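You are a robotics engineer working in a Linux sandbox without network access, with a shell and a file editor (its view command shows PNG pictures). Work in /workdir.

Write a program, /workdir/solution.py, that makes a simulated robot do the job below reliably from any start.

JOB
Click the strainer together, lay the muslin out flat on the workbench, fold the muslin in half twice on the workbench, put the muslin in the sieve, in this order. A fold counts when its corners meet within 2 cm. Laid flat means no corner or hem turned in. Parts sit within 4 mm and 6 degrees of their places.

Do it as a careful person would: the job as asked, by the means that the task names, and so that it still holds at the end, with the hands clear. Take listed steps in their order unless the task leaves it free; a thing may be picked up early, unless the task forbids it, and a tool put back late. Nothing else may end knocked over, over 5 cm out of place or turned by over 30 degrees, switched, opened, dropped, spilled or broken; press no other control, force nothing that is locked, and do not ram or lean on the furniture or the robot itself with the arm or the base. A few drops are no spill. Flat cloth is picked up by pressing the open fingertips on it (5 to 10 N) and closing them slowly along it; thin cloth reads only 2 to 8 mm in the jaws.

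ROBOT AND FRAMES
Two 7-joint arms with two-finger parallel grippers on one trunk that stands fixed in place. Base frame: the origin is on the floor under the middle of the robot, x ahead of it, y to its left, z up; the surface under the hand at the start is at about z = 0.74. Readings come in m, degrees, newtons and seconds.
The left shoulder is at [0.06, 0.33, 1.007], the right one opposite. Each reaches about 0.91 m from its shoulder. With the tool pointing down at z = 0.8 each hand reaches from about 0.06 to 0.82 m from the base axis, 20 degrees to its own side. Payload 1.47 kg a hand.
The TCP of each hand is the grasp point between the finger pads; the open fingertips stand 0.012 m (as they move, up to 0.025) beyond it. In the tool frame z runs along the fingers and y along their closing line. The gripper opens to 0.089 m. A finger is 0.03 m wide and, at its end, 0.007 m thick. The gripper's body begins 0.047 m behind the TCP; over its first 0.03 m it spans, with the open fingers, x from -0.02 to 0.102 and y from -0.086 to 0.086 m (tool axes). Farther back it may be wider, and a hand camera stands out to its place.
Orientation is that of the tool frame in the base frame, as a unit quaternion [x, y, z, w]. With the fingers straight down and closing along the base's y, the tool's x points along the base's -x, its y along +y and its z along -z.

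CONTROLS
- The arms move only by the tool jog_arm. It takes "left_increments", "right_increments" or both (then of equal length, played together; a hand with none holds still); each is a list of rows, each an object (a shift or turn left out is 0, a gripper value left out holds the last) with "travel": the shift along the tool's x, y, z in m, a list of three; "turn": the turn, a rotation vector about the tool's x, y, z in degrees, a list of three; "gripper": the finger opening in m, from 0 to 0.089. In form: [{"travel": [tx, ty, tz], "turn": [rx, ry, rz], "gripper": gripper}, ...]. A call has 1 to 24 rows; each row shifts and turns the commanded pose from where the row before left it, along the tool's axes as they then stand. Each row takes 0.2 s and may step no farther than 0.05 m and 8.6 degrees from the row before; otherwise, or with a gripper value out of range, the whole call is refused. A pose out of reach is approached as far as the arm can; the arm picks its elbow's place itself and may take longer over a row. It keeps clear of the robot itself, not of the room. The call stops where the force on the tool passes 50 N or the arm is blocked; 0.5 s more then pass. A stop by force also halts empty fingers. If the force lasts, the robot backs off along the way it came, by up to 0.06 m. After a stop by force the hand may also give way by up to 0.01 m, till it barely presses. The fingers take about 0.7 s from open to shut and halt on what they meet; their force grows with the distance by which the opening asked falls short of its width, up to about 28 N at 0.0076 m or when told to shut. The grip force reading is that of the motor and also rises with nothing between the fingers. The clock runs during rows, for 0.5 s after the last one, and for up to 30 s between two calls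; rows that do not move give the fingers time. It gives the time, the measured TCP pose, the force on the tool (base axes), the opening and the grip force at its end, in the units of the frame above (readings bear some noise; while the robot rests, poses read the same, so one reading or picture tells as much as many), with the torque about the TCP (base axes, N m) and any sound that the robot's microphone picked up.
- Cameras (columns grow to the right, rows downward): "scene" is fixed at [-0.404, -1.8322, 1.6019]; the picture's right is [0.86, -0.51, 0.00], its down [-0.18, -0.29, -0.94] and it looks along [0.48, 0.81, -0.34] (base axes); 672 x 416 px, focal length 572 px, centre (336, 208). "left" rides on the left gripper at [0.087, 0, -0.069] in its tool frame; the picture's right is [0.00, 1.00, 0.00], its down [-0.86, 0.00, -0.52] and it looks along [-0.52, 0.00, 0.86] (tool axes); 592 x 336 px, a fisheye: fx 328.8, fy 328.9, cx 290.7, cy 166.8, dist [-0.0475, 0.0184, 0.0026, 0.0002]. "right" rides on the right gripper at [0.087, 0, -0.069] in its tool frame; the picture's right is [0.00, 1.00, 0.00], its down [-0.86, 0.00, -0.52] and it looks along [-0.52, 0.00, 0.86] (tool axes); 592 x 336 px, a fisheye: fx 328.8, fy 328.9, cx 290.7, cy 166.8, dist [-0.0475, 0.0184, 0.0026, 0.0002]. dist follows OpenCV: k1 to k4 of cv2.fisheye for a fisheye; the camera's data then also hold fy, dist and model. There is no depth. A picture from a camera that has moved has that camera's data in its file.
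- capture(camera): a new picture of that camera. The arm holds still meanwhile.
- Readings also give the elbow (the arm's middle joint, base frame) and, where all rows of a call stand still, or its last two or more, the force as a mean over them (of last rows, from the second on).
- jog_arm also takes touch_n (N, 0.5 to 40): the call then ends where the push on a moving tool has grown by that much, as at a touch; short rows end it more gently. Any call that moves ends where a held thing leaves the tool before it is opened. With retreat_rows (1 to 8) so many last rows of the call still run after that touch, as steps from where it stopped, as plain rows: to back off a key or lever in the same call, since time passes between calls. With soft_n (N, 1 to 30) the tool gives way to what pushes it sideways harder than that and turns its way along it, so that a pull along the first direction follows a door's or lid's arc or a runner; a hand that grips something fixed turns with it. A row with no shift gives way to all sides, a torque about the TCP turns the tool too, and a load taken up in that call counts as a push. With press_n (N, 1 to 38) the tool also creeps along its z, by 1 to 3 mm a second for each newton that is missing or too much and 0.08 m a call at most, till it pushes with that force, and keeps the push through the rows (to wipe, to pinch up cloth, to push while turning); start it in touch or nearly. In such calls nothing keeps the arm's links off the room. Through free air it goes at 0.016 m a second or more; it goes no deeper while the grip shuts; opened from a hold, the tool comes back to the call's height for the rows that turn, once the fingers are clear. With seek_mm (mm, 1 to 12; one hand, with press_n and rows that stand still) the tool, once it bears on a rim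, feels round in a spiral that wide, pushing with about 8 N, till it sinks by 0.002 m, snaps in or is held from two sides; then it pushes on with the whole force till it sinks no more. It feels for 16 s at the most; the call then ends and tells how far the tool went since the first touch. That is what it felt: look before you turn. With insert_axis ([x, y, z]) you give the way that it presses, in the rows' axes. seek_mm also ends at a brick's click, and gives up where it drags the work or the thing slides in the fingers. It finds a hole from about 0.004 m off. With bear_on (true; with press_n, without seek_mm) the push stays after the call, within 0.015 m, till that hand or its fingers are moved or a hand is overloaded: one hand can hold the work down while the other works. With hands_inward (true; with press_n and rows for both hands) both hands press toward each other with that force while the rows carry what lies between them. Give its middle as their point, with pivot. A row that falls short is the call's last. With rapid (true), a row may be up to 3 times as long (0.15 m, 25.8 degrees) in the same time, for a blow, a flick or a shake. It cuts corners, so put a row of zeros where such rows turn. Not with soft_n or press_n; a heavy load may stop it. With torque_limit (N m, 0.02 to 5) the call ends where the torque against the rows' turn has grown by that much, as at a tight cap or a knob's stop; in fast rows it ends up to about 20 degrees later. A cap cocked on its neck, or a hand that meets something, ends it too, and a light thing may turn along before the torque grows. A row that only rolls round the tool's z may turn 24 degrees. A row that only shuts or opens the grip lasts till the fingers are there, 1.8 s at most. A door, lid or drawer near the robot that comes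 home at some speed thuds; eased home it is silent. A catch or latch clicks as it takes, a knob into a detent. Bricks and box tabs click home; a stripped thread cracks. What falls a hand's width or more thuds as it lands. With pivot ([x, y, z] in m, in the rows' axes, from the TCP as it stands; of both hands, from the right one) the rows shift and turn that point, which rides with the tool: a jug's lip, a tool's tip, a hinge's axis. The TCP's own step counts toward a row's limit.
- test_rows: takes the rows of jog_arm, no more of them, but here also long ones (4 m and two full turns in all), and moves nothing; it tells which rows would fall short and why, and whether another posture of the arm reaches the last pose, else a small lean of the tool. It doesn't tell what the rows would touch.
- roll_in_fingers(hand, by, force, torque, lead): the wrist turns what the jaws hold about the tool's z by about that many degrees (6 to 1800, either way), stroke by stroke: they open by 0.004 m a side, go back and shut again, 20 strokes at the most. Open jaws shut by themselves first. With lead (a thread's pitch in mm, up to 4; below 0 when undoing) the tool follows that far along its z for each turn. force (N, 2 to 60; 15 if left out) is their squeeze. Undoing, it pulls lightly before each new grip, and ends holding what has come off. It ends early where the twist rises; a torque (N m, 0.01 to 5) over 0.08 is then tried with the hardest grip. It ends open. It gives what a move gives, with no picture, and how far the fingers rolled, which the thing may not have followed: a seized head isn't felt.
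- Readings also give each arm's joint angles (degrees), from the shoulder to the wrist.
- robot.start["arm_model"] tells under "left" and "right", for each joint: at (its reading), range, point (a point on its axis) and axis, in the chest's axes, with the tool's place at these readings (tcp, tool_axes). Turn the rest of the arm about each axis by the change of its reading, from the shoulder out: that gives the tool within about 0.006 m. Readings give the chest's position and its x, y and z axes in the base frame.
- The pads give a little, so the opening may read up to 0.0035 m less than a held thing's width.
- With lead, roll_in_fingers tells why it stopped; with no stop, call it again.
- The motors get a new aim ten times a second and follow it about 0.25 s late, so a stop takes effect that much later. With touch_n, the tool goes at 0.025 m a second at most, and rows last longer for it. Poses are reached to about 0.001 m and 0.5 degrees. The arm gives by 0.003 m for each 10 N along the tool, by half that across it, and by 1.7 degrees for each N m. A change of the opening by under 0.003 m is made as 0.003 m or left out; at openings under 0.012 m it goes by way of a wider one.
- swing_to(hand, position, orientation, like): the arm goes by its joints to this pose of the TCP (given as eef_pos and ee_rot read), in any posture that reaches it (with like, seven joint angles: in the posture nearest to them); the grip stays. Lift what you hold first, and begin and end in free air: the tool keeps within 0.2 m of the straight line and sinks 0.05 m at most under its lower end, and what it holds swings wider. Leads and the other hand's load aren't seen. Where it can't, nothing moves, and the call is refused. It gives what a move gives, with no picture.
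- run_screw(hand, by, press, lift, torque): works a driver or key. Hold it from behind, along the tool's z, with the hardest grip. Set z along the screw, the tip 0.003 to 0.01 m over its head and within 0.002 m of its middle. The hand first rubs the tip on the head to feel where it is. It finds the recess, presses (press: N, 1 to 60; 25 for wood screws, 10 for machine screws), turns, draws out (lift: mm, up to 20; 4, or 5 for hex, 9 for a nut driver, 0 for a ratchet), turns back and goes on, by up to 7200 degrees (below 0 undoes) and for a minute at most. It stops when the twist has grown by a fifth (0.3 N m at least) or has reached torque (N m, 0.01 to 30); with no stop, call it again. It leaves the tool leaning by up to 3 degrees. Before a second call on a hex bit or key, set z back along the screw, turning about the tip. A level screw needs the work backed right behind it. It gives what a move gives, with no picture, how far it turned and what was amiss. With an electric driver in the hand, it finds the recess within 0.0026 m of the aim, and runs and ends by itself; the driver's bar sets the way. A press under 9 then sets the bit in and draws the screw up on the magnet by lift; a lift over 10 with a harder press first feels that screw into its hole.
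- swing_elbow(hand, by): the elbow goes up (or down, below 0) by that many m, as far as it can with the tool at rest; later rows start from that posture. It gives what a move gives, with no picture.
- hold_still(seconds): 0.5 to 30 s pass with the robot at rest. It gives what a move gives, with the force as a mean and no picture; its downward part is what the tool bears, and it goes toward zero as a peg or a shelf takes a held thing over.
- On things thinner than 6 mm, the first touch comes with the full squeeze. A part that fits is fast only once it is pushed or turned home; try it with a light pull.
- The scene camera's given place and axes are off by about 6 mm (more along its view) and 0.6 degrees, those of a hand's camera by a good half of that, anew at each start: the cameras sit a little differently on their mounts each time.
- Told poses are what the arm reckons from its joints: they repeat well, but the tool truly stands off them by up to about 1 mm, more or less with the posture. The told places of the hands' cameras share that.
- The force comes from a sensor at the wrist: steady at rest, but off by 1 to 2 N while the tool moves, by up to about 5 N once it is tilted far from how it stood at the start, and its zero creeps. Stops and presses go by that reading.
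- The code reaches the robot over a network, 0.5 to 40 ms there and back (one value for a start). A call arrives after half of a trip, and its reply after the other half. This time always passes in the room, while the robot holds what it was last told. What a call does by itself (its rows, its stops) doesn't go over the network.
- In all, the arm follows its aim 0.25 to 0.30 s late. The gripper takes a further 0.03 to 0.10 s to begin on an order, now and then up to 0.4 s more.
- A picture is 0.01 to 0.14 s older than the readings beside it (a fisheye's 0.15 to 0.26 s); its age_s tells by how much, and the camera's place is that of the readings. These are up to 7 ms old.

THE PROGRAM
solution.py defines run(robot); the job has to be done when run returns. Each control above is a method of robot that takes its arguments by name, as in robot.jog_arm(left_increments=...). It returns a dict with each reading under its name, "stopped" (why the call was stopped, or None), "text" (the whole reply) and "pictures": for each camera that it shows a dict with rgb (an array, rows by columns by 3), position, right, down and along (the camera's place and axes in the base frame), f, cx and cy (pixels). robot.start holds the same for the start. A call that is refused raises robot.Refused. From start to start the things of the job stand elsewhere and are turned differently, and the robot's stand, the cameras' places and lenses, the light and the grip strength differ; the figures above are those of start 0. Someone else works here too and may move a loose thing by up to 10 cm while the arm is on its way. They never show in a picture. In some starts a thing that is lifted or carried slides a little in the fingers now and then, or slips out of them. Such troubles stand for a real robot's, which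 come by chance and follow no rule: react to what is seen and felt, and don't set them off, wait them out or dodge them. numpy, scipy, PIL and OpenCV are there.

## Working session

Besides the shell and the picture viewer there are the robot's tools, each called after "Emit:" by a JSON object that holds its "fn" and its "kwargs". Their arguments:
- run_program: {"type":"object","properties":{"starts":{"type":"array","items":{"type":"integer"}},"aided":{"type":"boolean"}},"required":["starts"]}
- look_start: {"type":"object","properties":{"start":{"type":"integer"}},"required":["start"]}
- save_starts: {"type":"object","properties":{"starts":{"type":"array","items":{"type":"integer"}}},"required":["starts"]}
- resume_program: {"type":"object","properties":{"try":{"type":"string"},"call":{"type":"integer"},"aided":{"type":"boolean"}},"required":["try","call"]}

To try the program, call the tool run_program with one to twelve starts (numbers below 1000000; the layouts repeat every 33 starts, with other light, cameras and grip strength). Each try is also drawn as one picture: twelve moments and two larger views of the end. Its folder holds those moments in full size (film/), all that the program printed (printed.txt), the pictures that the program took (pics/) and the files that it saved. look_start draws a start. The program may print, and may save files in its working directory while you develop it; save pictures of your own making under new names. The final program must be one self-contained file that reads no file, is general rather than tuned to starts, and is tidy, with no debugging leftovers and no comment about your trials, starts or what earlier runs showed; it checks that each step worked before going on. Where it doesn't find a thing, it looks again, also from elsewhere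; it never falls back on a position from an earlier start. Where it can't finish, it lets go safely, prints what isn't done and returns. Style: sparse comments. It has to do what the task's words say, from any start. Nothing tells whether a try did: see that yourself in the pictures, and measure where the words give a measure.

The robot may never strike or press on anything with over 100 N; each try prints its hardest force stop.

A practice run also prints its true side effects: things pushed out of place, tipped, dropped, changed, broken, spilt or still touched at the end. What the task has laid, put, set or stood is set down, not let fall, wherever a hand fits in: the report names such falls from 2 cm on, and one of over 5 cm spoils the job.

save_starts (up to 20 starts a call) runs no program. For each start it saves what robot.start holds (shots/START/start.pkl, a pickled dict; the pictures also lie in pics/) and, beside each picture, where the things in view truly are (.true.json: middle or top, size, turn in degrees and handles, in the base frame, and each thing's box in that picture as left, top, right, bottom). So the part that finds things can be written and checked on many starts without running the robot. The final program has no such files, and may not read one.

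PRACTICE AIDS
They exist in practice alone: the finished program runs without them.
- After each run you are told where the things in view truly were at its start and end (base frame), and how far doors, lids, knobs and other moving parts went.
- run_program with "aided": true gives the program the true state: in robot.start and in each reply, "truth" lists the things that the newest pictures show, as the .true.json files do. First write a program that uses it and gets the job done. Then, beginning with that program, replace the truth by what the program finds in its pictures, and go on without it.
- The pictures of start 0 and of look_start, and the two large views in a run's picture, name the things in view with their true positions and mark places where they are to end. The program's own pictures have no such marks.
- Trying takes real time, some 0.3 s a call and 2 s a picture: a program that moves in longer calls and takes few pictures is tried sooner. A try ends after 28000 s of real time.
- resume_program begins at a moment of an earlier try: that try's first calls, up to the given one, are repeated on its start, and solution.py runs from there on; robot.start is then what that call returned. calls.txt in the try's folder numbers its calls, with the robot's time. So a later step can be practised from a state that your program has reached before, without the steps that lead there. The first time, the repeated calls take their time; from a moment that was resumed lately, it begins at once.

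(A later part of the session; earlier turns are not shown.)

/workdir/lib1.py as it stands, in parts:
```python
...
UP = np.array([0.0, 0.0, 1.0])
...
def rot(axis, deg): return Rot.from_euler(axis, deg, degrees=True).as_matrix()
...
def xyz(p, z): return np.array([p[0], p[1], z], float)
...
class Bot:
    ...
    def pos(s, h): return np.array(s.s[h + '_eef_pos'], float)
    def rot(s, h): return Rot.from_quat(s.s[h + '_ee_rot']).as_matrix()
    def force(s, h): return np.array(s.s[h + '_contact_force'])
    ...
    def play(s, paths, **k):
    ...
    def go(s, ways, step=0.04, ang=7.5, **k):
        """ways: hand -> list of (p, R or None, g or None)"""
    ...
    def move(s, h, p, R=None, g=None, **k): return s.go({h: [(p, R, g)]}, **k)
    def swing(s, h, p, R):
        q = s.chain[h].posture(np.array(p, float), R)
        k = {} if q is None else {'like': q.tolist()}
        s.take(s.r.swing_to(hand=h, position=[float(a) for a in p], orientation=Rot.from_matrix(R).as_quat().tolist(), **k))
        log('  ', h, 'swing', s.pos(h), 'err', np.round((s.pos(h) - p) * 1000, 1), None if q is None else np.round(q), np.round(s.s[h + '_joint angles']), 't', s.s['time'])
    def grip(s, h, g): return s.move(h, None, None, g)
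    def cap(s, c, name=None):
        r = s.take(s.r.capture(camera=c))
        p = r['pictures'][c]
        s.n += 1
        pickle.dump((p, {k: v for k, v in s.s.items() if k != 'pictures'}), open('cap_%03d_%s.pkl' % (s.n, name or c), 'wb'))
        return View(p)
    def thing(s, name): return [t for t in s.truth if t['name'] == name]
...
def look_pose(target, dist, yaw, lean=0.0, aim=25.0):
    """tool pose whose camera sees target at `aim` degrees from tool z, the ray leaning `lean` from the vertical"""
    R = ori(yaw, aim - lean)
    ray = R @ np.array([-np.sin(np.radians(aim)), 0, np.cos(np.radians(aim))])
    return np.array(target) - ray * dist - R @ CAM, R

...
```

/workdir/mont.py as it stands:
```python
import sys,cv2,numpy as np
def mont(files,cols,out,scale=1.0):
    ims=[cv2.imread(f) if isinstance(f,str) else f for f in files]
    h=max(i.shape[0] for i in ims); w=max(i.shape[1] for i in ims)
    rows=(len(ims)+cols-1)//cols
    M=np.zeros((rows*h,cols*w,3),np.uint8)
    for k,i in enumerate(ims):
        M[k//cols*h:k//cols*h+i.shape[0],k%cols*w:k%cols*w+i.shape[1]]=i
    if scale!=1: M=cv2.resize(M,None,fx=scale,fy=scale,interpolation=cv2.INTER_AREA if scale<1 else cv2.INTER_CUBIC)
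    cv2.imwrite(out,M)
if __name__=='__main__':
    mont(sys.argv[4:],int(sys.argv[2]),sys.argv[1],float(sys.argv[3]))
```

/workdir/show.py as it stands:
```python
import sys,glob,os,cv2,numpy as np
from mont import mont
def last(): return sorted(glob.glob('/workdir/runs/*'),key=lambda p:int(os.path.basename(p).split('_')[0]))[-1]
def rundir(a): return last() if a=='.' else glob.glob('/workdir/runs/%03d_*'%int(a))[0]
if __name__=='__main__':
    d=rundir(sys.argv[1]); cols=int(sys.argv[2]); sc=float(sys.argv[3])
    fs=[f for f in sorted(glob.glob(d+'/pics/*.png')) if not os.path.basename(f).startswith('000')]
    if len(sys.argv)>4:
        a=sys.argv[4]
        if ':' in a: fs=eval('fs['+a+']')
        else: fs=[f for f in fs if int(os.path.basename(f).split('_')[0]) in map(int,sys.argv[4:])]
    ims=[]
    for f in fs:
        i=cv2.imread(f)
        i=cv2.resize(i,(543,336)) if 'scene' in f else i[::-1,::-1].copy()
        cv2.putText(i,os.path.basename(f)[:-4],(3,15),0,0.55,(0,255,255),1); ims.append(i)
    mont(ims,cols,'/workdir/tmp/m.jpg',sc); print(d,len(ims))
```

View /workdir/tmp/m.jpg

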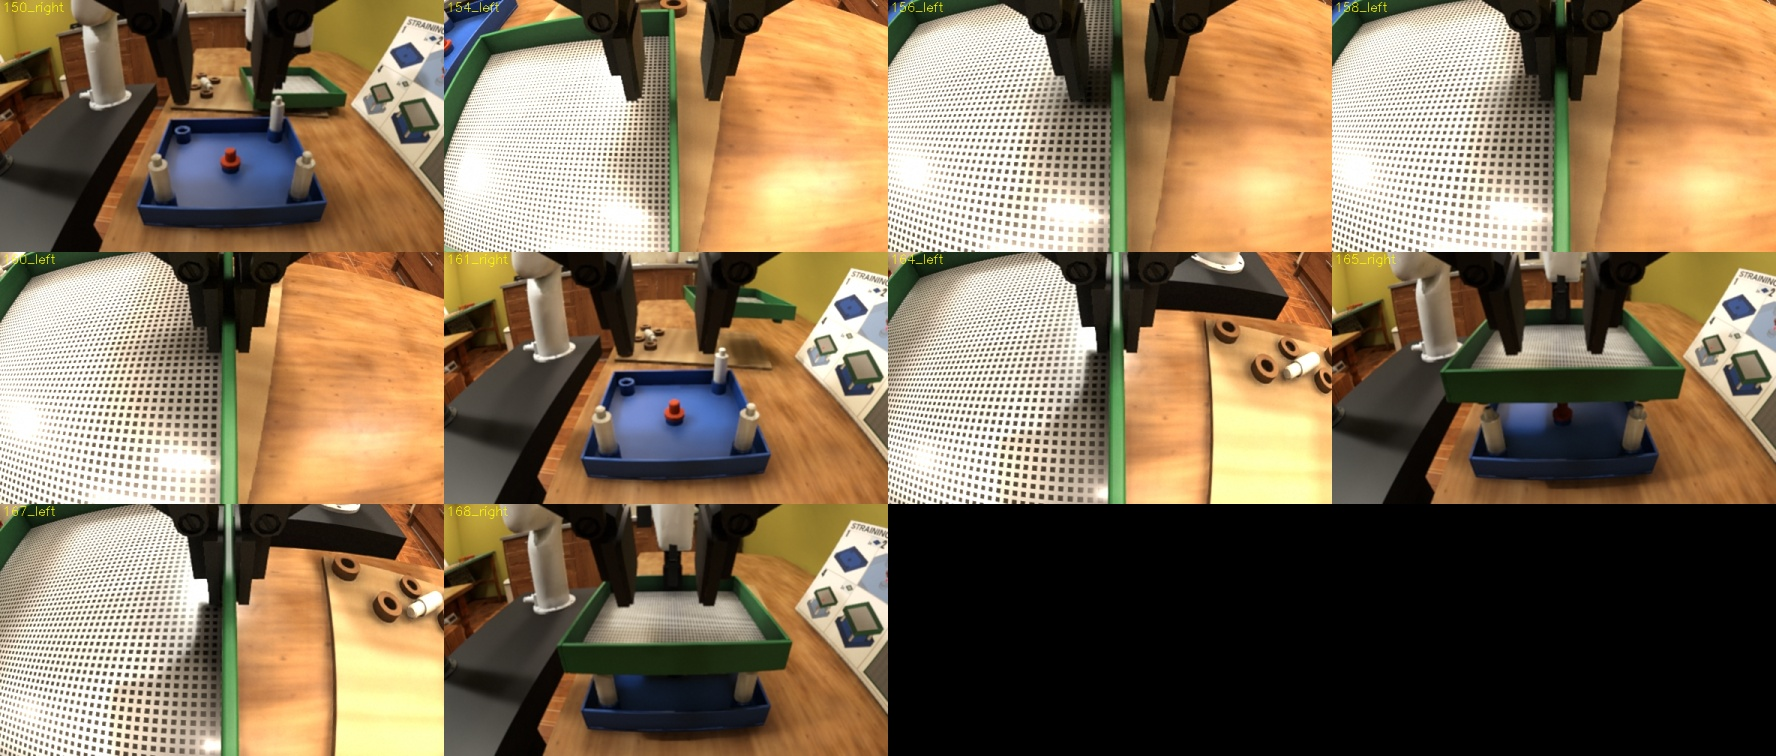

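```bash
cd /workdir; cat > e2.py <<'EOF'
def run(robot):
    b = Bot(robot)
    def rep(tag, *names):
        print(tag, b.s['time'], [(t['name'][-4:], t['centre'], t['yaw'], t['tilt']) for t in b.truth if t['name'] in names])
    def txt(): print('   ', [l[:70] for l in b.s['text'].split('\n') if not l.startswith(('time', 'left_', 'right_', 'chest', 'right joints', 'left joints', 'truth', 'taken'))], b.pos('left'), b.force('left'), b.s['left_moment'], b.s['left_opening'], b.s.get('heard'))
    h = 'left'
    b.cap('right')
    def sock(sx, sy, off=0):
        B = b.thing('catch basin')[0]; c = np.array(B['centre']); a = (B['yaw'] + 45) % 90 - 45
        return c + rot('z', a) @ [sx * 0.082 + off, sy * 0.082, 0]
    b.grip(h, 0.03); b.move(h, b.pos(h) + UP * 0.04); b.grip(h, 0)
    for sx, sy in ((1, -1), (-1, -1), (1, 1), (0.3, -0.3)):
        s = sock(sx, sy)
        b.go({h: [(xyz(s, 0.905),), (xyz(s, 0.835 + 0.0245 + 0.005),)]})
        for n in (8, 15, 25, 38):
            b.play({h: [(b.pos(h), b.rot(h))] * 6}, press_n=n); txt()
        b.move(h, xyz(s, 0.905))
        b.cap('right'); rep('pressed', 'mesh tray', 'catch basin')
EOF
cat lib1.py e2.py > solution.py
```

```text
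(no output)
```

Emit:
{"fn": "resume_program", "kwargs": {"try": "030_start7", "call": 144, "aided": true}}

```text
start 7: the program ran to its end; ended at 226 s after 32 calls; force stops 1, the hardest at 50 N; side effects: none; picture: runs/031_start7/film.png
truly, at the start (base frame, m): catch basin middle [0.373, -0.278, 0.758], turned -96.0 degrees; mesh tray middle [0.542, 0.324, 0.773], turned -176.0 degrees; drain plug middle [0.372, 0.362, 0.766], turned 169.0 degrees; stand leg middle [0.347, 0.491, 0.79], turned -60.0 degrees; stand leg middle [0.313, 0.399, 0.79], turned -170.0 degrees; stand leg middle [0.281, 0.35, 0.79], turned -53.0 degrees; stand leg middle [0.336, 0.25, 0.79], turned 113.0 degrees; muslin middle [0.611, -0.288, 0.76], its own corners [[0.703, -0.225, 0.741], [0.667, -0.337, 0.741], [0.616, -0.435, 0.761], [0.49, -0.223, 0.759]], 33% lying open; workbench top [0.63, 0.3, 0.74], turned -90.0 degrees; sieve top [0.542, 0.324, 0.767], turned -176.0 degrees; strainer board middle [0.451, 0.353, 0.751], turned -99.0 degrees; strainer leaflet middle [0.808, 0.068, 0.873], turned -90.0 degrees
truly, at the end (base frame, m): catch basin middle [0.397, 0.023, 0.758], turned -92.0 degrees; mesh tray middle [0.397, 0.023, 0.84], turned 178.0 degrees; drain plug middle [0.397, 0.023, 0.763], turned -103.0 degrees; stand leg middle [0.307, -0.017, 0.786], turned -60.0 degrees; stand leg middle [0.312, -0.056, 0.787], turned -54.0 degrees; stand leg middle [0.476, -0.061, 0.787], turned 113.0 degrees; muslin middle [0.61, -0.287, 0.76], its own corners [[0.703, -0.225, 0.741], [0.667, -0.337, 0.741], [0.616, -0.435, 0.761], [0.479, -0.221, 0.746]], 34% lying open; workbench top [0.63, 0.3, 0.74], turned -90.0 degrees; sieve top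 [0.397, 0.023, 0.835], turned 178.0 degrees; strainer board middle [0.451, 0.353, 0.751], turned -99.0 degrees; strainer leaflet middle [0.808, 0.068, 0.873], turned -90.0 degrees
    ['stops so far: 1, the hardest at 50 N'] [ 0.4635 -0.0501  0.861 ] [-2.2  2.6  8.9] [0.09, 0.2, -0.01] 0.0 None
    ['stops so far: 1, the hardest at 50 N'] [ 0.4641 -0.0506  0.8608] [-2.8  4.  13.9] [0.11, 0.3, -0.06] 0.0 None
    ['stops so far: 1, the hardest at 50 N'] [ 0.4647 -0.0517  0.8605] [-4.4  5.1 24.1] [0.16, 0.48, -0.06] 0.0 None
    ['stops so far: 1, the hardest at 50 N'] [ 0.4665 -0.0535  0.8601] [-6.8  7.6 37.6] [0.23, 0.7, -0.04] 0.0 None
pressed 196.7 [('asin', [0.39, 0.03, 0.758], -92.0, 0), ('tray', [0.39, 0.03, 0.841], 178.0, 0)]
    ['stops so far: 1, the hardest at 50 N'] [ 0.3058 -0.051   0.8595] [-1.5  1.1  7.9] [0.03, 0.13, -0.03] 0.0 snap
    ['heard: snap', 'stops so far: 1, the hardest at 50 N'] [ 0.3062 -0.0523  0.8584] [-2.4  1.9 15. ] [0.04, 0.19, 0.04] 0.0 snap
    ['stops so far: 1, the hardest at 50 N'] [ 0.3063 -0.0526  0.8583] [-4.6  5.6 23.9] [0.12, 0.27, 0.06] 0.0 snap
    ['stops so far: 1, the hardest at 50 N'] [ 0.3079 -0.0549  0.8582] [-4.   6.9 36. ] [0.18, 0.39, 0.06] 0.0 snap
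pressed 206.5 [('asin', [0.392, 0.027, 0.758], -92.0, 0), ('tray', [0.391, 0.028, 0.84], 178.0, 0)]
    ['stops so far: 1, the hardest at 50 N'] [0.4765 0.1061 0.8585] [-2.7  1.8  8.2] [0.04, 0.12, -0.04] 0.0 snap
    ['stops so far: 1, the hardest at 50 N'] [0.477  0.1058 0.8584] [-3.8  2.3 14.7] [0.08, 0.22, -0.09] 0.0 snap
    ['stops so far: 1, the hardest at 50 N'] [0.4784 0.1047 0.8584] [-6.7  4.2 25. ] [0.1, 0.39, -0.14] 0.0 snap
    ['stops so far: 1, the hardest at 50 N'] [0.4803 0.1035 0.8582] [-8.2  5.3 37.9] [0.14, 0.62, -0.16] 0.0 snap
pressed 216.6 [('asin', [0.394, 0.026, 0.758], -92.0, 0), ('tray', [0.394, 0.026, 0.84], 178.0, 0)]
    ['stops so far: 1, the hardest at 50 N'] [ 0.4194 -0.0002  0.8584] [-1.4  1.9  7.9] [0.06, 0.09, -0.02] 0.0 snap
    ['stops so far: 1, the hardest at 50 N'] [ 0.4195 -0.0004  0.8583] [-4.   4.4 15.4] [0.13, 0.2, 0.0] 0.0 snap
    ['stops so far: 1, the hardest at 50 N'] [ 0.4202 -0.0012  0.8584] [-6.3  5.7 24.3] [0.15, 0.34, -0.02] 0.0 snap
    ['stops so far: 1, the hardest at 50 N'] [ 0.4221 -0.0031  0.8582] [-6.9  6.8 36.4] [0.18, 0.52, -0.22] 0.0 snap
pressed 226.3 [('asin', [0.397, 0.023, 0.758], -92.0, 0), ('tray', [0.397, 0.023, 0.84], 178.0, 0)]
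```

```bash
cd /workdir; head -12 runs/031*/log.txt | cut -c1-250; python3 show.py . 3 0.8 :3; cat runs/031*/calls.txt | sed -n 100,112p
```

```text
   !! ['stops so far: 1, the hardest at 50 N']
   left at [0.3878 0.1413 0.8717] err [ 0.  -0.3  0. ] [ 0.8  0.6 -0.1] [  8 -10  22 144   5  45  26] F [0.0, 0.0, -0.1] g 0.03 0.1 t 184.5 wall 2
   !! ['stops so far: 1, the hardest at 50 N']
   left at [0.3871 0.1416 0.9113] err [-0.7  0.3 -0.4] [-0.   0.1  0.1] [  8 -15  22 141   6  53  25] F [0.1, 0.2, -0.4] g 0.03 0.0 t 185.4 wall 3
   !! ['stops so far: 1, the hardest at 50 N']
   left at [0.3871 0.1416 0.9113] err [0. 0. 0.] [ 0.  -0.  -0.1] [  8 -15  22 141   6  53  25] F [0.0, 0.0, -0.2] g 0.0 19.8 t 186.6 wall 3
   !! ['stops so far: 1, the hardest at 50 N']
   left at [ 0.4629 -0.0502  0.8654] err [-0.2 -0.4  0.9] [ 0.  -0.1  0. ] [ 19  24  27 105 -14  54  53] F [-0.3, -0.3, 0.1] g 0.0 19.1 t 188.7 wall 4
   !! ['stops so far: 1, the hardest at 50 N']
   left at [ 0.4635 -0.0501  0.861 ] err [ 0.6  0.1 -4.4] [-0.  -0.1  0.1] [ 19  25  27 105 -14  53  52] F [-2.2, 2.6, 8.9] g 0.0 18.2 t 190.5 wall 6
   !! ['stops so far: 1, the hardest at 50 N']
   left at [ 0.4641 -0.0506  0.8608] err [ 0.6 -0.5 -0.2] [-0.1  0.1  0.1] [ 19  25  27 105 -14  53  52] F [-2.8, 4.0, 13.9] g 0.0 17.9 t 192.2 wall 9
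/workdir/runs/031_start7 3
100 126.3 s jog_arm
101 126.3 s capture
102 127.4 s jog_arm
103 127.5 s capture
104 132.8 s jog_arm
105 135.6 s jog_arm
106 137.7 s jog_arm
107 137.7 s capture
108 139.9 s jog_arm
109 139.9 s capture
110 142.0 s jog_arm
111 142.0 s capture
112 144.3 s jog_arm
```

View /workdir/tmp/m.jpg

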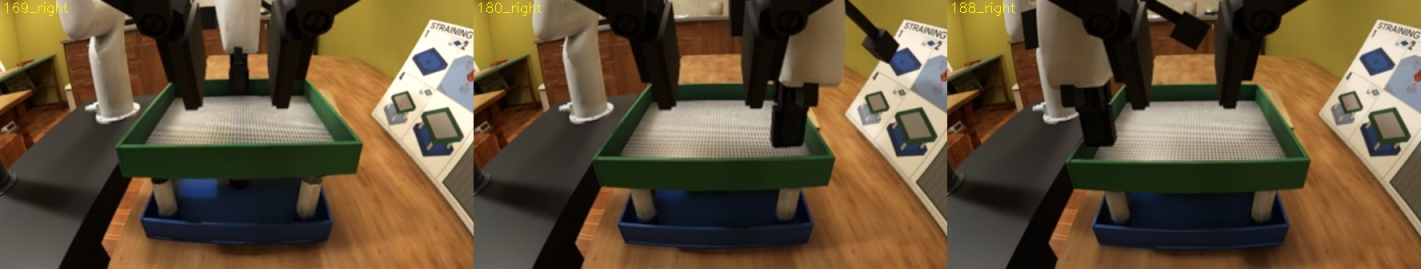

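```bash
cd /workdir; cat > e2.py <<'EOF'
def run(robot):
    b = Bot(robot)
    def see(h, name, *a, **k):
        try:
            b.swing(h, *look_pose(*a, **k)); b.cap(h, name)
        except robot.Refused as e: print('refused', name, e)
    B = b.thing('catch basin')[0]['centre']; M = b.thing('muslin')[0]['centre']
    see('right', 'R1', [0.50, -0.27, 0.74], 0.48, 180, 0)
    for y in (-60, -180, -300): see('right', 'RB', B, 0.30, y, 15)
    see('right', 'RM', M, 0.36, 180, -25)
    parts = {}
    for n, a in (('L1', ([0.53, 0.35, 0.76], 0.48, 180, 0)), ('L2', ([0.5, 0.37, 0.76], 0.42, 90, 30)), ('L3', ([0.5, 0.30, 0.76], 0.42, 270, 30)), ('L4', ([0.55, 0.35, 0.76], 0.42, 180, -30))):
        see('left', n, *a)
        for t in b.truth:
            if t['name'] in ('stand leg', 'drain plug'): parts[(round(t['centre'][0], 2), round(t['centre'][1], 2))] = t
    for k, t in enumerate(parts.values()):
        if t['tilt'] > 20 or t['name'] == 'drain plug' or k == 2:
            see('left', 'LC', t['centre'], 0.21, (90, 270, 180)[k % 3], 10)
EOF
cat lib1.py e2.py > solution.py
```

```text
(no output)
```

Emit:
{"fn": "run_program", "kwargs": {"starts": [99,100,101,102,103,104,105,106,107,108,109,110], "aided": true}}

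```text
start 99: the program ran to its end; ended at 37 s after 22 calls; force stops 0; side effects: none; picture: runs/032_start99/film.png
truly, at the start (base frame, m): catch basin middle [0.508, -0.246, 0.758], turned -90.0 degrees; mesh tray middle [0.729, 0.434, 0.773], turned -93.0 degrees; drain plug middle [0.534, 0.292, 0.766], turned 13.0 degrees; stand leg middle [0.418, 0.408, 0.781], turned -50.0 degrees; stand leg middle [0.52, 0.481, 0.79], turned -145.0 degrees; stand leg middle [0.561, 0.403, 0.79], turned 36.0 degrees; stand leg middle [0.752, 0.26, 0.781], turned -88.0 degrees; muslin middle [0.76, -0.288, 0.759], its own corners [[0.853, -0.225, 0.741], [0.817, -0.337, 0.741], [0.766, -0.439, 0.754], [0.63, -0.222, 0.742]], 35% lying open; workbench top [0.78, 0.3, 0.74], turned -90.0 degrees; sieve top [0.729, 0.434, 0.767], turned -93.0 degrees; strainer board middle [0.639, 0.389, 0.751], turned -87.0 degrees
truly, at the end (base frame, m): catch basin middle [0.508, -0.246, 0.758], turned -90.0 degrees; mesh tray middle [0.729, 0.434, 0.773], turned -93.0 degrees; drain plug middle [0.534, 0.292, 0.766], turned 13.0 degrees; stand leg middle [0.418, 0.408, 0.781], turned -50.0 degrees; stand leg middle [0.52, 0.481, 0.79], turned -145.0 degrees; stand leg middle [0.561, 0.403, 0.79], turned 36.0 degrees; stand leg middle [0.752, 0.26, 0.781], turned -88.0 degrees; muslin middle [0.76, -0.288, 0.759], its own corners [[0.853, -0.225, 0.741], [0.817, -0.337, 0.741], [0.766, -0.439, 0.754], [0.63, -0.222, 0.742]], 35% lying open; workbench top [0.78, 0.3, 0.74], turned -90.0 degrees; sieve top [0.729, 0.434, 0.767], turned -93.0 degrees; strainer board middle [0.639, 0.389, 0.751], turned -87.0 degrees

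start 100: the program ran to its end; ended at 46 s after 24 calls; force stops 0; side effects: none; picture: runs/032_start100/film.png
truly, at the start (base frame, m): catch basin middle [0.469, -0.304, 0.758], turned -96.0 degrees; mesh tray middle [0.634, 0.439, 0.773], turned -116.0 degrees; drain plug middle [0.452, 0.494, 0.757], turned -83.0 degrees; stand leg middle [0.47, 0.183, 0.751], turned 1.0 degrees; stand leg middle [0.445, 0.366, 0.79], turned 139.0 degrees; stand leg middle [0.527, 0.235, 0.79], turned 96.0 degrees; stand leg middle [0.361, 0.265, 0.781], turned 112.0 degrees; muslin middle [0.71, -0.287, 0.76], its own corners [[0.803, -0.225, 0.741], [0.767, -0.337, 0.741], [0.716, -0.437, 0.758], [0.59, -0.216, 0.763]], 34% lying open; workbench top [0.73, 0.3, 0.74], turned -90.0 degrees; sieve top [0.634, 0.439, 0.767], turned -116.0 degrees; strainer board middle [0.555, 0.355, 0.751], turned -90.0 degrees
truly, at the end (base frame, m): catch basin middle [0.469, -0.304, 0.758], turned -96.0 degrees; mesh tray middle [0.634, 0.439, 0.773], turned -116.0 degrees; drain plug middle [0.452, 0.494, 0.757], turned -83.0 degrees; stand leg middle [0.47, 0.183, 0.751], turned 1.0 degrees; stand leg middle [0.445, 0.366, 0.79], turned 139.0 degrees; stand leg middle [0.527, 0.235, 0.79], turned 96.0 degrees; stand leg middle [0.361, 0.265, 0.781], turned 112.0 degrees; muslin middle [0.71, -0.287, 0.76], its own corners [[0.803, -0.225, 0.741], [0.767, -0.337, 0.741], [0.716, -0.437, 0.758], [0.59, -0.216, 0.763]], 34% lying open; workbench top [0.73, 0.3, 0.74], turned -90.0 degrees; sieve top [0.634, 0.439, 0.767], turned -116.0 degrees; strainer board middle [0.555, 0.355, 0.751], turned -90.0 degrees

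start 101: the program ran to its end; ended at 40 s after 24 calls; force stops 0; side effects: none; picture: runs/032_start101/film.png
truly, at the start (base frame, m): catch basin middle [0.521, -0.144, 0.758], turned -83.0 degrees; mesh tray middle [0.713, 0.388, 0.769], turned 89.0 degrees; drain plug middle [0.631, 0.539, 0.766], turned -17.0 degrees; stand leg middle [0.542, 0.548, 0.79], turned -2.0 degrees; stand leg middle [0.571, 0.461, 0.79], turned 177.0 degrees; stand leg middle [0.398, 0.591, 0.751], turned -90.0 degrees; stand leg middle [0.411, 0.385, 0.781], turned 101.0 degrees; muslin middle [0.761, -0.187, 0.76], its own corners [[0.853, -0.125, 0.741], [0.817, -0.237, 0.741], [0.764, -0.337, 0.76], [0.629, -0.119, 0.741]], 34% lying open; workbench top [0.78, 0.4, 0.74], turned -90.0 degrees; sieve top [0.713, 0.389, 0.764], turned 89.0 degrees; strainer board middle [0.629, 0.447, 0.751], turned -88.0 degrees
truly, at the end (base frame, m): catch basin middle [0.521, -0.144, 0.758], turned -83.0 degrees; mesh tray middle [0.713, 0.388, 0.769], turned 89.0 degrees; drain plug middle [0.631, 0.539, 0.766], turned -17.0 degrees; stand leg middle [0.542, 0.548, 0.79], turned -2.0 degrees; stand leg middle [0.571, 0.461, 0.79], turned 177.0 degrees; stand leg middle [0.398, 0.591, 0.751], turned -90.0 degrees; stand leg middle [0.411, 0.385, 0.781], turned 101.0 degrees; muslin middle [0.761, -0.187, 0.76], its own corners [[0.853, -0.125, 0.741], [0.817, -0.237, 0.741], [0.764, -0.337, 0.76], [0.629, -0.119, 0.741]], 34% lying open; workbench top [0.78, 0.4, 0.74], turned -90.0 degrees; sieve top [0.713, 0.389, 0.764], turned 89.0 degrees; strainer board middle [0.629, 0.447, 0.751], turned -88.0 degrees

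start 102: the program ran to its end; ended at 42 s after 24 calls; force stops 0; side effects: none; picture: runs/032_start102/film.png
truly, at the start (base frame, m): catch basin middle [0.479, -0.273, 0.758], turned -87.0 degrees; mesh tray middle [0.651, 0.402, 0.773], turned 78.0 degrees; drain plug middle [0.355, 0.357, 0.757], turned -61.0 degrees; stand leg middle [0.456, 0.464, 0.79], turned 0.0 degrees; stand leg middle [0.359, 0.22, 0.781], turned 165.0 degrees; stand leg middle [0.51, 0.236, 0.79], turned 153.0 degrees; stand leg middle [0.356, 0.44, 0.751], turned -93.0 degrees; muslin middle [0.71, -0.287, 0.761], its own corners [[0.803, -0.225, 0.741], [0.767, -0.337, 0.741], [0.716, -0.436, 0.758], [0.587, -0.213, 0.766]], 34% lying open; workbench top [0.73, 0.3, 0.74], turned -90.0 degrees; sieve top [0.651, 0.402, 0.767], turned 78.0 degrees; strainer board middle [0.576, 0.352, 0.751], turned -94.0 degrees
truly, at the end (base frame, m): catch basin middle [0.479, -0.273, 0.758], turned -87.0 degrees; mesh tray middle [0.651, 0.402, 0.773], turned 78.0 degrees; drain plug middle [0.355, 0.357, 0.757], turned -61.0 degrees; stand leg middle [0.456, 0.464, 0.79], turned 0.0 degrees; stand leg middle [0.359, 0.22, 0.781], turned 165.0 degrees; stand leg middle [0.51, 0.236, 0.79], turned 153.0 degrees; stand leg middle [0.356, 0.44, 0.751], turned -93.0 degrees; muslin middle [0.71, -0.287, 0.761], its own corners [[0.803, -0.225, 0.741], [0.767, -0.337, 0.741], [0.716, -0.436, 0.758], [0.587, -0.213, 0.766]], 34% lying open; workbench top [0.73, 0.3, 0.74], turned -90.0 degrees; sieve top [0.651, 0.402, 0.767], turned 78.0 degrees; strainer board middle [0.576, 0.352, 0.751], turned -94.0 degrees

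start 103: the program ran to its end; ended at 40 s after 24 calls; force stops 0; side effects: none; picture: runs/032_start103/film.png
truly, at the start (base frame, m): catch basin middle [0.531, -0.37, 0.758], turned -89.0 degrees; mesh tray middle [0.63, 0.178, 0.769], turned 90.0 degrees; drain plug middle [0.639, 0.405, 0.766], turned -168.0 degrees; stand leg middle [0.408, 0.336, 0.781], turned 8.0 degrees; stand leg middle [0.683, 0.32, 0.79], turned -39.0 degrees; stand leg middle [0.464, 0.242, 0.79], turned -170.0 degrees; stand leg middle [0.464, 0.476, 0.751], turned -178.0 degrees; muslin middle [0.761, -0.337, 0.761], its own corners [[0.853, -0.275, 0.741], [0.817, -0.387, 0.741], [0.765, -0.486, 0.76], [0.639, -0.264, 0.755]], 34% lying open; sieve top [0.63, 0.178, 0.764], turned 90.0 degrees; strainer board middle [0.605, 0.305, 0.751], turned -90.0 degrees
truly, at the end (base frame, m): catch basin middle [0.531, -0.37, 0.758], turned -89.0 degrees; mesh tray middle [0.63, 0.178, 0.769], turned 90.0 degrees; drain plug middle [0.639, 0.405, 0.766], turned -168.0 degrees; stand leg middle [0.408, 0.336, 0.781], turned 8.0 degrees; stand leg middle [0.683, 0.32, 0.79], turned -39.0 degrees; stand leg middle [0.464, 0.242, 0.79], turned -170.0 degrees; stand leg middle [0.464, 0.476, 0.751], turned -178.0 degrees; muslin middle [0.761, -0.337, 0.761], its own corners [[0.853, -0.275, 0.741], [0.817, -0.387, 0.741], [0.765, -0.486, 0.76], [0.639, -0.264, 0.755]], 34% lying open; workbench top [0.78, 0.25, 0.74], turned -90.0 degrees; sieve top [0.63, 0.178, 0.764], turned 90.0 degrees; strainer board middle [0.605, 0.305, 0.751], turned -90.0 degrees

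start 104: the program ran to its end; ended at 42 s after 24 calls; force stops 0; side effects: none; picture: runs/032_start104/film.png
truly, at the start (base frame, m): catch basin middle [0.466, -0.306, 0.758], turned -91.0 degrees; mesh tray middle [0.662, 0.263, 0.773], turned 0.0 degrees; drain plug middle [0.455, 0.305, 0.766], turned -113.0 degrees; stand leg middle [0.41, 0.242, 0.79], turned -180.0 degrees; stand leg middle [0.513, 0.135, 0.751], turned -163.0 degrees; stand leg middle [0.392, 0.119, 0.751], turned -4.0 degrees; stand leg middle [0.457, 0.444, 0.781], turned 143.0 degrees; muslin middle [0.711, -0.338, 0.759], its own corners [[0.803, -0.275, 0.741], [0.767, -0.387, 0.741], [0.718, -0.489, 0.753], [0.58, -0.271, 0.742]], 34% lying open; workbench top [0.73, 0.25, 0.74], turned -90.0 degrees; sieve top [0.662, 0.263, 0.767], turned 0.0 degrees; strainer board middle [0.579, 0.303, 0.751], turned -90.0 degrees
truly, at the end (base frame, m): catch basin middle [0.466, -0.306, 0.758], turned -91.0 degrees; mesh tray middle [0.662, 0.263, 0.773], turned 0.0 degrees; drain plug middle [0.455, 0.305, 0.766], turned -113.0 degrees; stand leg middle [0.41, 0.242, 0.79], turned -180.0 degrees; stand leg middle [0.513, 0.135, 0.751], turned -163.0 degrees; stand leg middle [0.392, 0.119, 0.751], turned -4.0 degrees; stand leg middle [0.457, 0.444, 0.781], turned 143.0 degrees; muslin middle [0.711, -0.338, 0.759], its own corners [[0.803, -0.275, 0.741], [0.767, -0.387, 0.741], [0.718, -0.489, 0.753], [0.58, -0.271, 0.742]], 34% lying open; workbench top [0.73, 0.25, 0.74], turned -90.0 degrees; sieve top [0.662, 0.263, 0.767], turned 0.0 degrees; strainer board middle [0.579, 0.303, 0.751], turned -90.0 degrees

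start 105: the program ran to its end; ended at 42 s after 24 calls; force stops 0; side effects: none; picture: runs/032_start105/film.png
truly, at the start (base frame, m): catch basin middle [0.468, -0.26, 0.758], turned -90.0 degrees; mesh tray middle [0.627, 0.537, 0.773], turned 139.0 degrees; drain plug middle [0.397, 0.38, 0.766], turned 41.0 degrees; stand leg middle [0.567, 0.266, 0.781], turned -58.0 degrees; stand leg middle [0.496, 0.25, 0.751], turned 0.0 degrees; stand leg middle [0.421, 0.587, 0.751], turned -176.0 degrees; stand leg middle [0.4, 0.485, 0.79], turned 153.0 degrees; muslin middle [0.71, -0.238, 0.759], its own corners [[0.803, -0.175, 0.741], [0.767, -0.287, 0.741], [0.715, -0.389, 0.754], [0.579, -0.176, 0.747]], 35% lying open; workbench top [0.73, 0.35, 0.74], turned -90.0 degrees; sieve top [0.627, 0.537, 0.767], turned 139.0 degrees; strainer board middle [0.578, 0.42, 0.751], turned -89.0 degrees
truly, at the end (base frame, m): catch basin middle [0.468, -0.26, 0.758], turned -90.0 degrees; mesh tray middle [0.627, 0.537, 0.773], turned 139.0 degrees; drain plug middle [0.397, 0.38, 0.766], turned 41.0 degrees; stand leg middle [0.567, 0.266, 0.781], turned -58.0 degrees; stand leg middle [0.496, 0.25, 0.751], turned 0.0 degrees; stand leg middle [0.421, 0.587, 0.751], turned -176.0 degrees; stand leg middle [0.4, 0.485, 0.79], turned 153.0 degrees; muslin middle [0.71, -0.238, 0.759], its own corners [[0.803, -0.175, 0.741], [0.767, -0.287, 0.741], [0.715, -0.389, 0.754], [0.579, -0.176, 0.747]], 35% lying open; workbench top [0.73, 0.35, 0.74], turned -90.0 degrees; sieve top [0.627, 0.537, 0.767], turned 139.0 degrees; strainer board middle [0.578, 0.42, 0.751], turned -89.0 degrees

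start 106: the program ran to its end; ended at 37 s after 22 calls; force stops 0; side effects: none; picture: runs/032_start106/film.png
truly, at the start (base frame, m): catch basin middle [0.373, -0.278, 0.758], turned -96.0 degrees; mesh tray middle [0.542, 0.324, 0.773], turned -176.0 degrees; drain plug middle [0.372, 0.362, 0.766], turned 169.0 degrees; stand leg middle [0.347, 0.491, 0.79], turned -60.0 degrees; stand leg middle [0.313, 0.399, 0.79], turned -170.0 degrees; stand leg middle [0.281, 0.35, 0.79], turned -53.0 degrees; stand leg middle [0.336, 0.25, 0.79], turned 113.0 degrees; muslin middle [0.611, -0.288, 0.76], its own corners [[0.703, -0.225, 0.741], [0.667, -0.337, 0.741], [0.616, -0.435, 0.761], [0.49, -0.223, 0.759]], 33% lying open; workbench top [0.63, 0.3, 0.74], turned -90.0 degrees; sieve top [0.542, 0.324, 0.767], turned -176.0 degrees; strainer board middle [0.451, 0.353, 0.751], turned -99.0 degrees
truly, at the end (base frame, m): catch basin middle [0.373, -0.278, 0.758], turned -96.0 degrees; mesh tray middle [0.542, 0.324, 0.773], turned -176.0 degrees; drain plug middle [0.372, 0.362, 0.766], turned 169.0 degrees; stand leg middle [0.347, 0.491, 0.79], turned -60.0 degrees; stand leg middle [0.313, 0.399, 0.79], turned -170.0 degrees; stand leg middle [0.281, 0.35, 0.79], turned -53.0 degrees; stand leg middle [0.336, 0.25, 0.79], turned 113.0 degrees; muslin middle [0.611, -0.288, 0.76], its own corners [[0.703, -0.225, 0.741], [0.667, -0.337, 0.741], [0.616, -0.435, 0.761], [0.49, -0.223, 0.759]], 33% lying open; workbench top [0.63, 0.3, 0.74], turned -90.0 degrees; sieve top [0.542, 0.324, 0.767], turned -176.0 degrees; strainer board middle [0.451, 0.353, 0.751], turned -99.0 degrees

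start 107: the program ran to its end; ended at 37 s after 22 calls; force stops 0; side effects: none; picture: runs/032_start107/film.png
truly, at the start (base frame, m): catch basin middle [0.418, -0.318, 0.758], turned -91.0 degrees; mesh tray middle [0.597, 0.482, 0.769], turned 101.0 degrees; drain plug middle [0.315, 0.401, 0.757], turned 113.0 degrees; stand leg middle [0.413, 0.404, 0.79], turned 127.0 degrees; stand leg middle [0.426, 0.482, 0.79], turned -163.0 degrees; stand leg middle [0.372, 0.3, 0.79], turned -151.0 degrees; stand leg middle [0.434, 0.356, 0.79], turned -74.0 degrees; muslin middle [0.661, -0.287, 0.759], its own corners [[0.753, -0.225, 0.741], [0.717, -0.337, 0.741], [0.664, -0.439, 0.755], [0.531, -0.222, 0.743]], 34% lying open; workbench top [0.68, 0.3, 0.74], turned -90.0 degrees; sieve top [0.597, 0.481, 0.764], turned 101.0 degrees; strainer board middle [0.529, 0.379, 0.751], turned -87.0 degrees
truly, at the end (base frame, m): catch basin middle [0.418, -0.318, 0.758], turned -91.0 degrees; mesh tray middle [0.597, 0.482, 0.769], turned 101.0 degrees; drain plug middle [0.315, 0.401, 0.757], turned 113.0 degrees; stand leg middle [0.413, 0.404, 0.79], turned 127.0 degrees; stand leg middle [0.426, 0.482, 0.79], turned -163.0 degrees; stand leg middle [0.372, 0.3, 0.79], turned -151.0 degrees; stand leg middle [0.434, 0.356, 0.79], turned -74.0 degrees; muslin middle [0.661, -0.287, 0.759], its own corners [[0.753, -0.225, 0.741], [0.717, -0.337, 0.741], [0.664, -0.439, 0.755], [0.531, -0.222, 0.743]], 34% lying open; workbench top [0.68, 0.3, 0.74], turned -90.0 degrees; sieve top [0.597, 0.481, 0.764], turned 101.0 degrees; strainer board middle [0.529, 0.379, 0.751], turned -87.0 degrees

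start 108: the program ran to its end; ended at 38 s after 22 calls; force stops 0; side effects: none; picture: runs/032_start108/film.png
truly, at the start (base frame, m): catch basin middle [0.369, -0.296, 0.758], turned -91.0 degrees; mesh tray middle [0.507, 0.458, 0.769], turned -100.0 degrees; drain plug middle [0.298, 0.296, 0.766], turned -138.0 degrees; stand leg middle [0.399, 0.246, 0.79], turned 129.0 degrees; stand leg middle [0.388, 0.289, 0.79], turned 115.0 degrees; stand leg middle [0.324, 0.494, 0.781], turned -28.0 degrees; stand leg middle [0.471, 0.292, 0.79], turned -114.0 degrees; muslin middle [0.611, -0.287, 0.76], its own corners [[0.703, -0.225, 0.741], [0.667, -0.337, 0.741], [0.614, -0.439, 0.756], [0.481, -0.223, 0.746]], 34% lying open; workbench top [0.63, 0.3, 0.74], turned -90.0 degrees; sieve top [0.507, 0.458, 0.764], turned -100.0 degrees; strainer board middle [0.455, 0.355, 0.751], turned -90.0 degrees
truly, at the end (base frame, m): catch basin middle [0.369, -0.296, 0.758], turned -91.0 degrees; mesh tray middle [0.507, 0.458, 0.769], turned -100.0 degrees; drain plug middle [0.298, 0.296, 0.766], turned -138.0 degrees; stand leg middle [0.399, 0.246, 0.79], turned 129.0 degrees; stand leg middle [0.388, 0.289, 0.79], turned 115.0 degrees; stand leg middle [0.324, 0.494, 0.781], turned -28.0 degrees; stand leg middle [0.471, 0.292, 0.79], turned -114.0 degrees; muslin middle [0.611, -0.287, 0.76], its own corners [[0.703, -0.225, 0.741], [0.667, -0.337, 0.741], [0.614, -0.439, 0.756], [0.481, -0.223, 0.746]], 34% lying open; workbench top [0.63, 0.3, 0.74], turned -90.0 degrees; sieve top [0.507, 0.458, 0.764], turned -100.0 degrees; strainer board middle [0.455, 0.355, 0.751], turned -90.0 degrees

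start 109: the program ran to its end; ended at 38 s after 22 calls; force stops 0; side effects: none; picture: runs/032_start109/film.png
truly, at the start (base frame, m): catch basin middle [0.373, -0.298, 0.758], turned -94.0 degrees; mesh tray middle [0.533, 0.383, 0.773], turned 159.0 degrees; drain plug middle [0.341, 0.471, 0.766], turned 77.0 degrees; stand leg middle [0.267, 0.467, 0.79], turned -72.0 degrees; stand leg middle [0.327, 0.369, 0.79], turned 84.0 degrees; stand leg middle [0.355, 0.245, 0.79], turned 35.0 degrees; stand leg middle [0.353, 0.319, 0.79], turned 92.0 degrees; muslin middle [0.611, -0.288, 0.76], its own corners [[0.703, -0.225, 0.741], [0.667, -0.337, 0.741], [0.617, -0.439, 0.753], [0.49, -0.218, 0.757]], 34% lying open; workbench top [0.63, 0.3, 0.74], turned -90.0 degrees; sieve top [0.533, 0.383, 0.767], turned 159.0 degrees; strainer board middle [0.445, 0.347, 0.751], turned -92.0 degrees; strainer leaflet middle [0.832, 0.122, 0.873], turned -79.0 degrees
truly, at the end (base frame, m): catch basin middle [0.373, -0.298, 0.758], turned -94.0 degrees; mesh tray middle [0.533, 0.383, 0.773], turned 159.0 degrees; drain plug middle [0.341, 0.471, 0.766], turned 77.0 degrees; stand leg middle [0.267, 0.467, 0.79], turned -72.0 degrees; stand leg middle [0.327, 0.369, 0.79], turned 84.0 degrees; stand leg middle [0.355, 0.245, 0.79], turned 35.0 degrees; stand leg middle [0.353, 0.319, 0.79], turned 92.0 degrees; muslin middle [0.611, -0.288, 0.76], its own corners [[0.703, -0.225, 0.741], [0.667, -0.337, 0.741], [0.617, -0.439, 0.753], [0.49, -0.218, 0.757]], 34% lying open; workbench top [0.63, 0.3, 0.74], turned -90.0 degrees; sieve top [0.533, 0.383, 0.767], turned 159.0 degrees; strainer board middle [0.445, 0.347, 0.751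], turned -92.0 degrees

start 110: the program ran to its end; ended at 37 s after 21 calls; force stops 0; side effects: none; picture: runs/032_start110/film.png
truly, at the start (base frame, m): catch basin middle [0.412, -0.185, 0.758], turned -89.0 degrees; mesh tray middle [0.575, 0.268, 0.769], turned -128.0 degrees; drain plug middle [0.314, 0.524, 0.757], turned 176.0 degrees; stand leg middle [0.53, 0.513, 0.79], turned -172.0 degrees; stand leg middle [0.526, 0.457, 0.79], turned 34.0 degrees; stand leg middle [0.371, 0.354, 0.79], turned 149.0 degrees; stand leg middle [0.379, 0.3, 0.79], turned -90.0 degrees; muslin middle [0.661, -0.237, 0.759], its own corners [[0.753, -0.175, 0.741], [0.717, -0.287, 0.741], [0.667, -0.389, 0.753], [0.53, -0.171, 0.742]], 35% lying open; workbench top [0.68, 0.35, 0.74], turned -90.0 degrees; sieve top [0.575, 0.268, 0.764], turned -128.0 degrees; strainer board middle [0.505, 0.405, 0.751], turned -90.0 degrees
truly, at the end (base frame, m): catch basin middle [0.412, -0.185, 0.758], turned -89.0 degrees; mesh tray middle [0.575, 0.268, 0.769], turned -128.0 degrees; drain plug middle [0.314, 0.524, 0.757], turned 176.0 degrees; stand leg middle [0.53, 0.513, 0.79], turned -172.0 degrees; stand leg middle [0.526, 0.457, 0.79], turned 34.0 degrees; stand leg middle [0.371, 0.354, 0.79], turned 149.0 degrees; stand leg middle [0.379, 0.3, 0.79], turned -90.0 degrees; muslin middle [0.661, -0.237, 0.759], its own corners [[0.753, -0.175, 0.741], [0.717, -0.287, 0.741], [0.667, -0.389, 0.753], [0.53, -0.171, 0.742]], 35% lying open; workbench top [0.68, 0.35, 0.74], turned -90.0 degrees; sieve top [0.575, 0.268, 0.764], turned -128.0 degrees; strainer board middle [0.505, 0.405, 0.751], turned -90.0 degrees
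refused RM it found no way there; nothing moved
```

```bash
ls /workdir/runs | tail -12
```

```text
032_start100
032_start101
032_start102
032_start103
032_start104
032_start105
032_start106
032_start107
032_start108
032_start109
032_start110
032_start99
```

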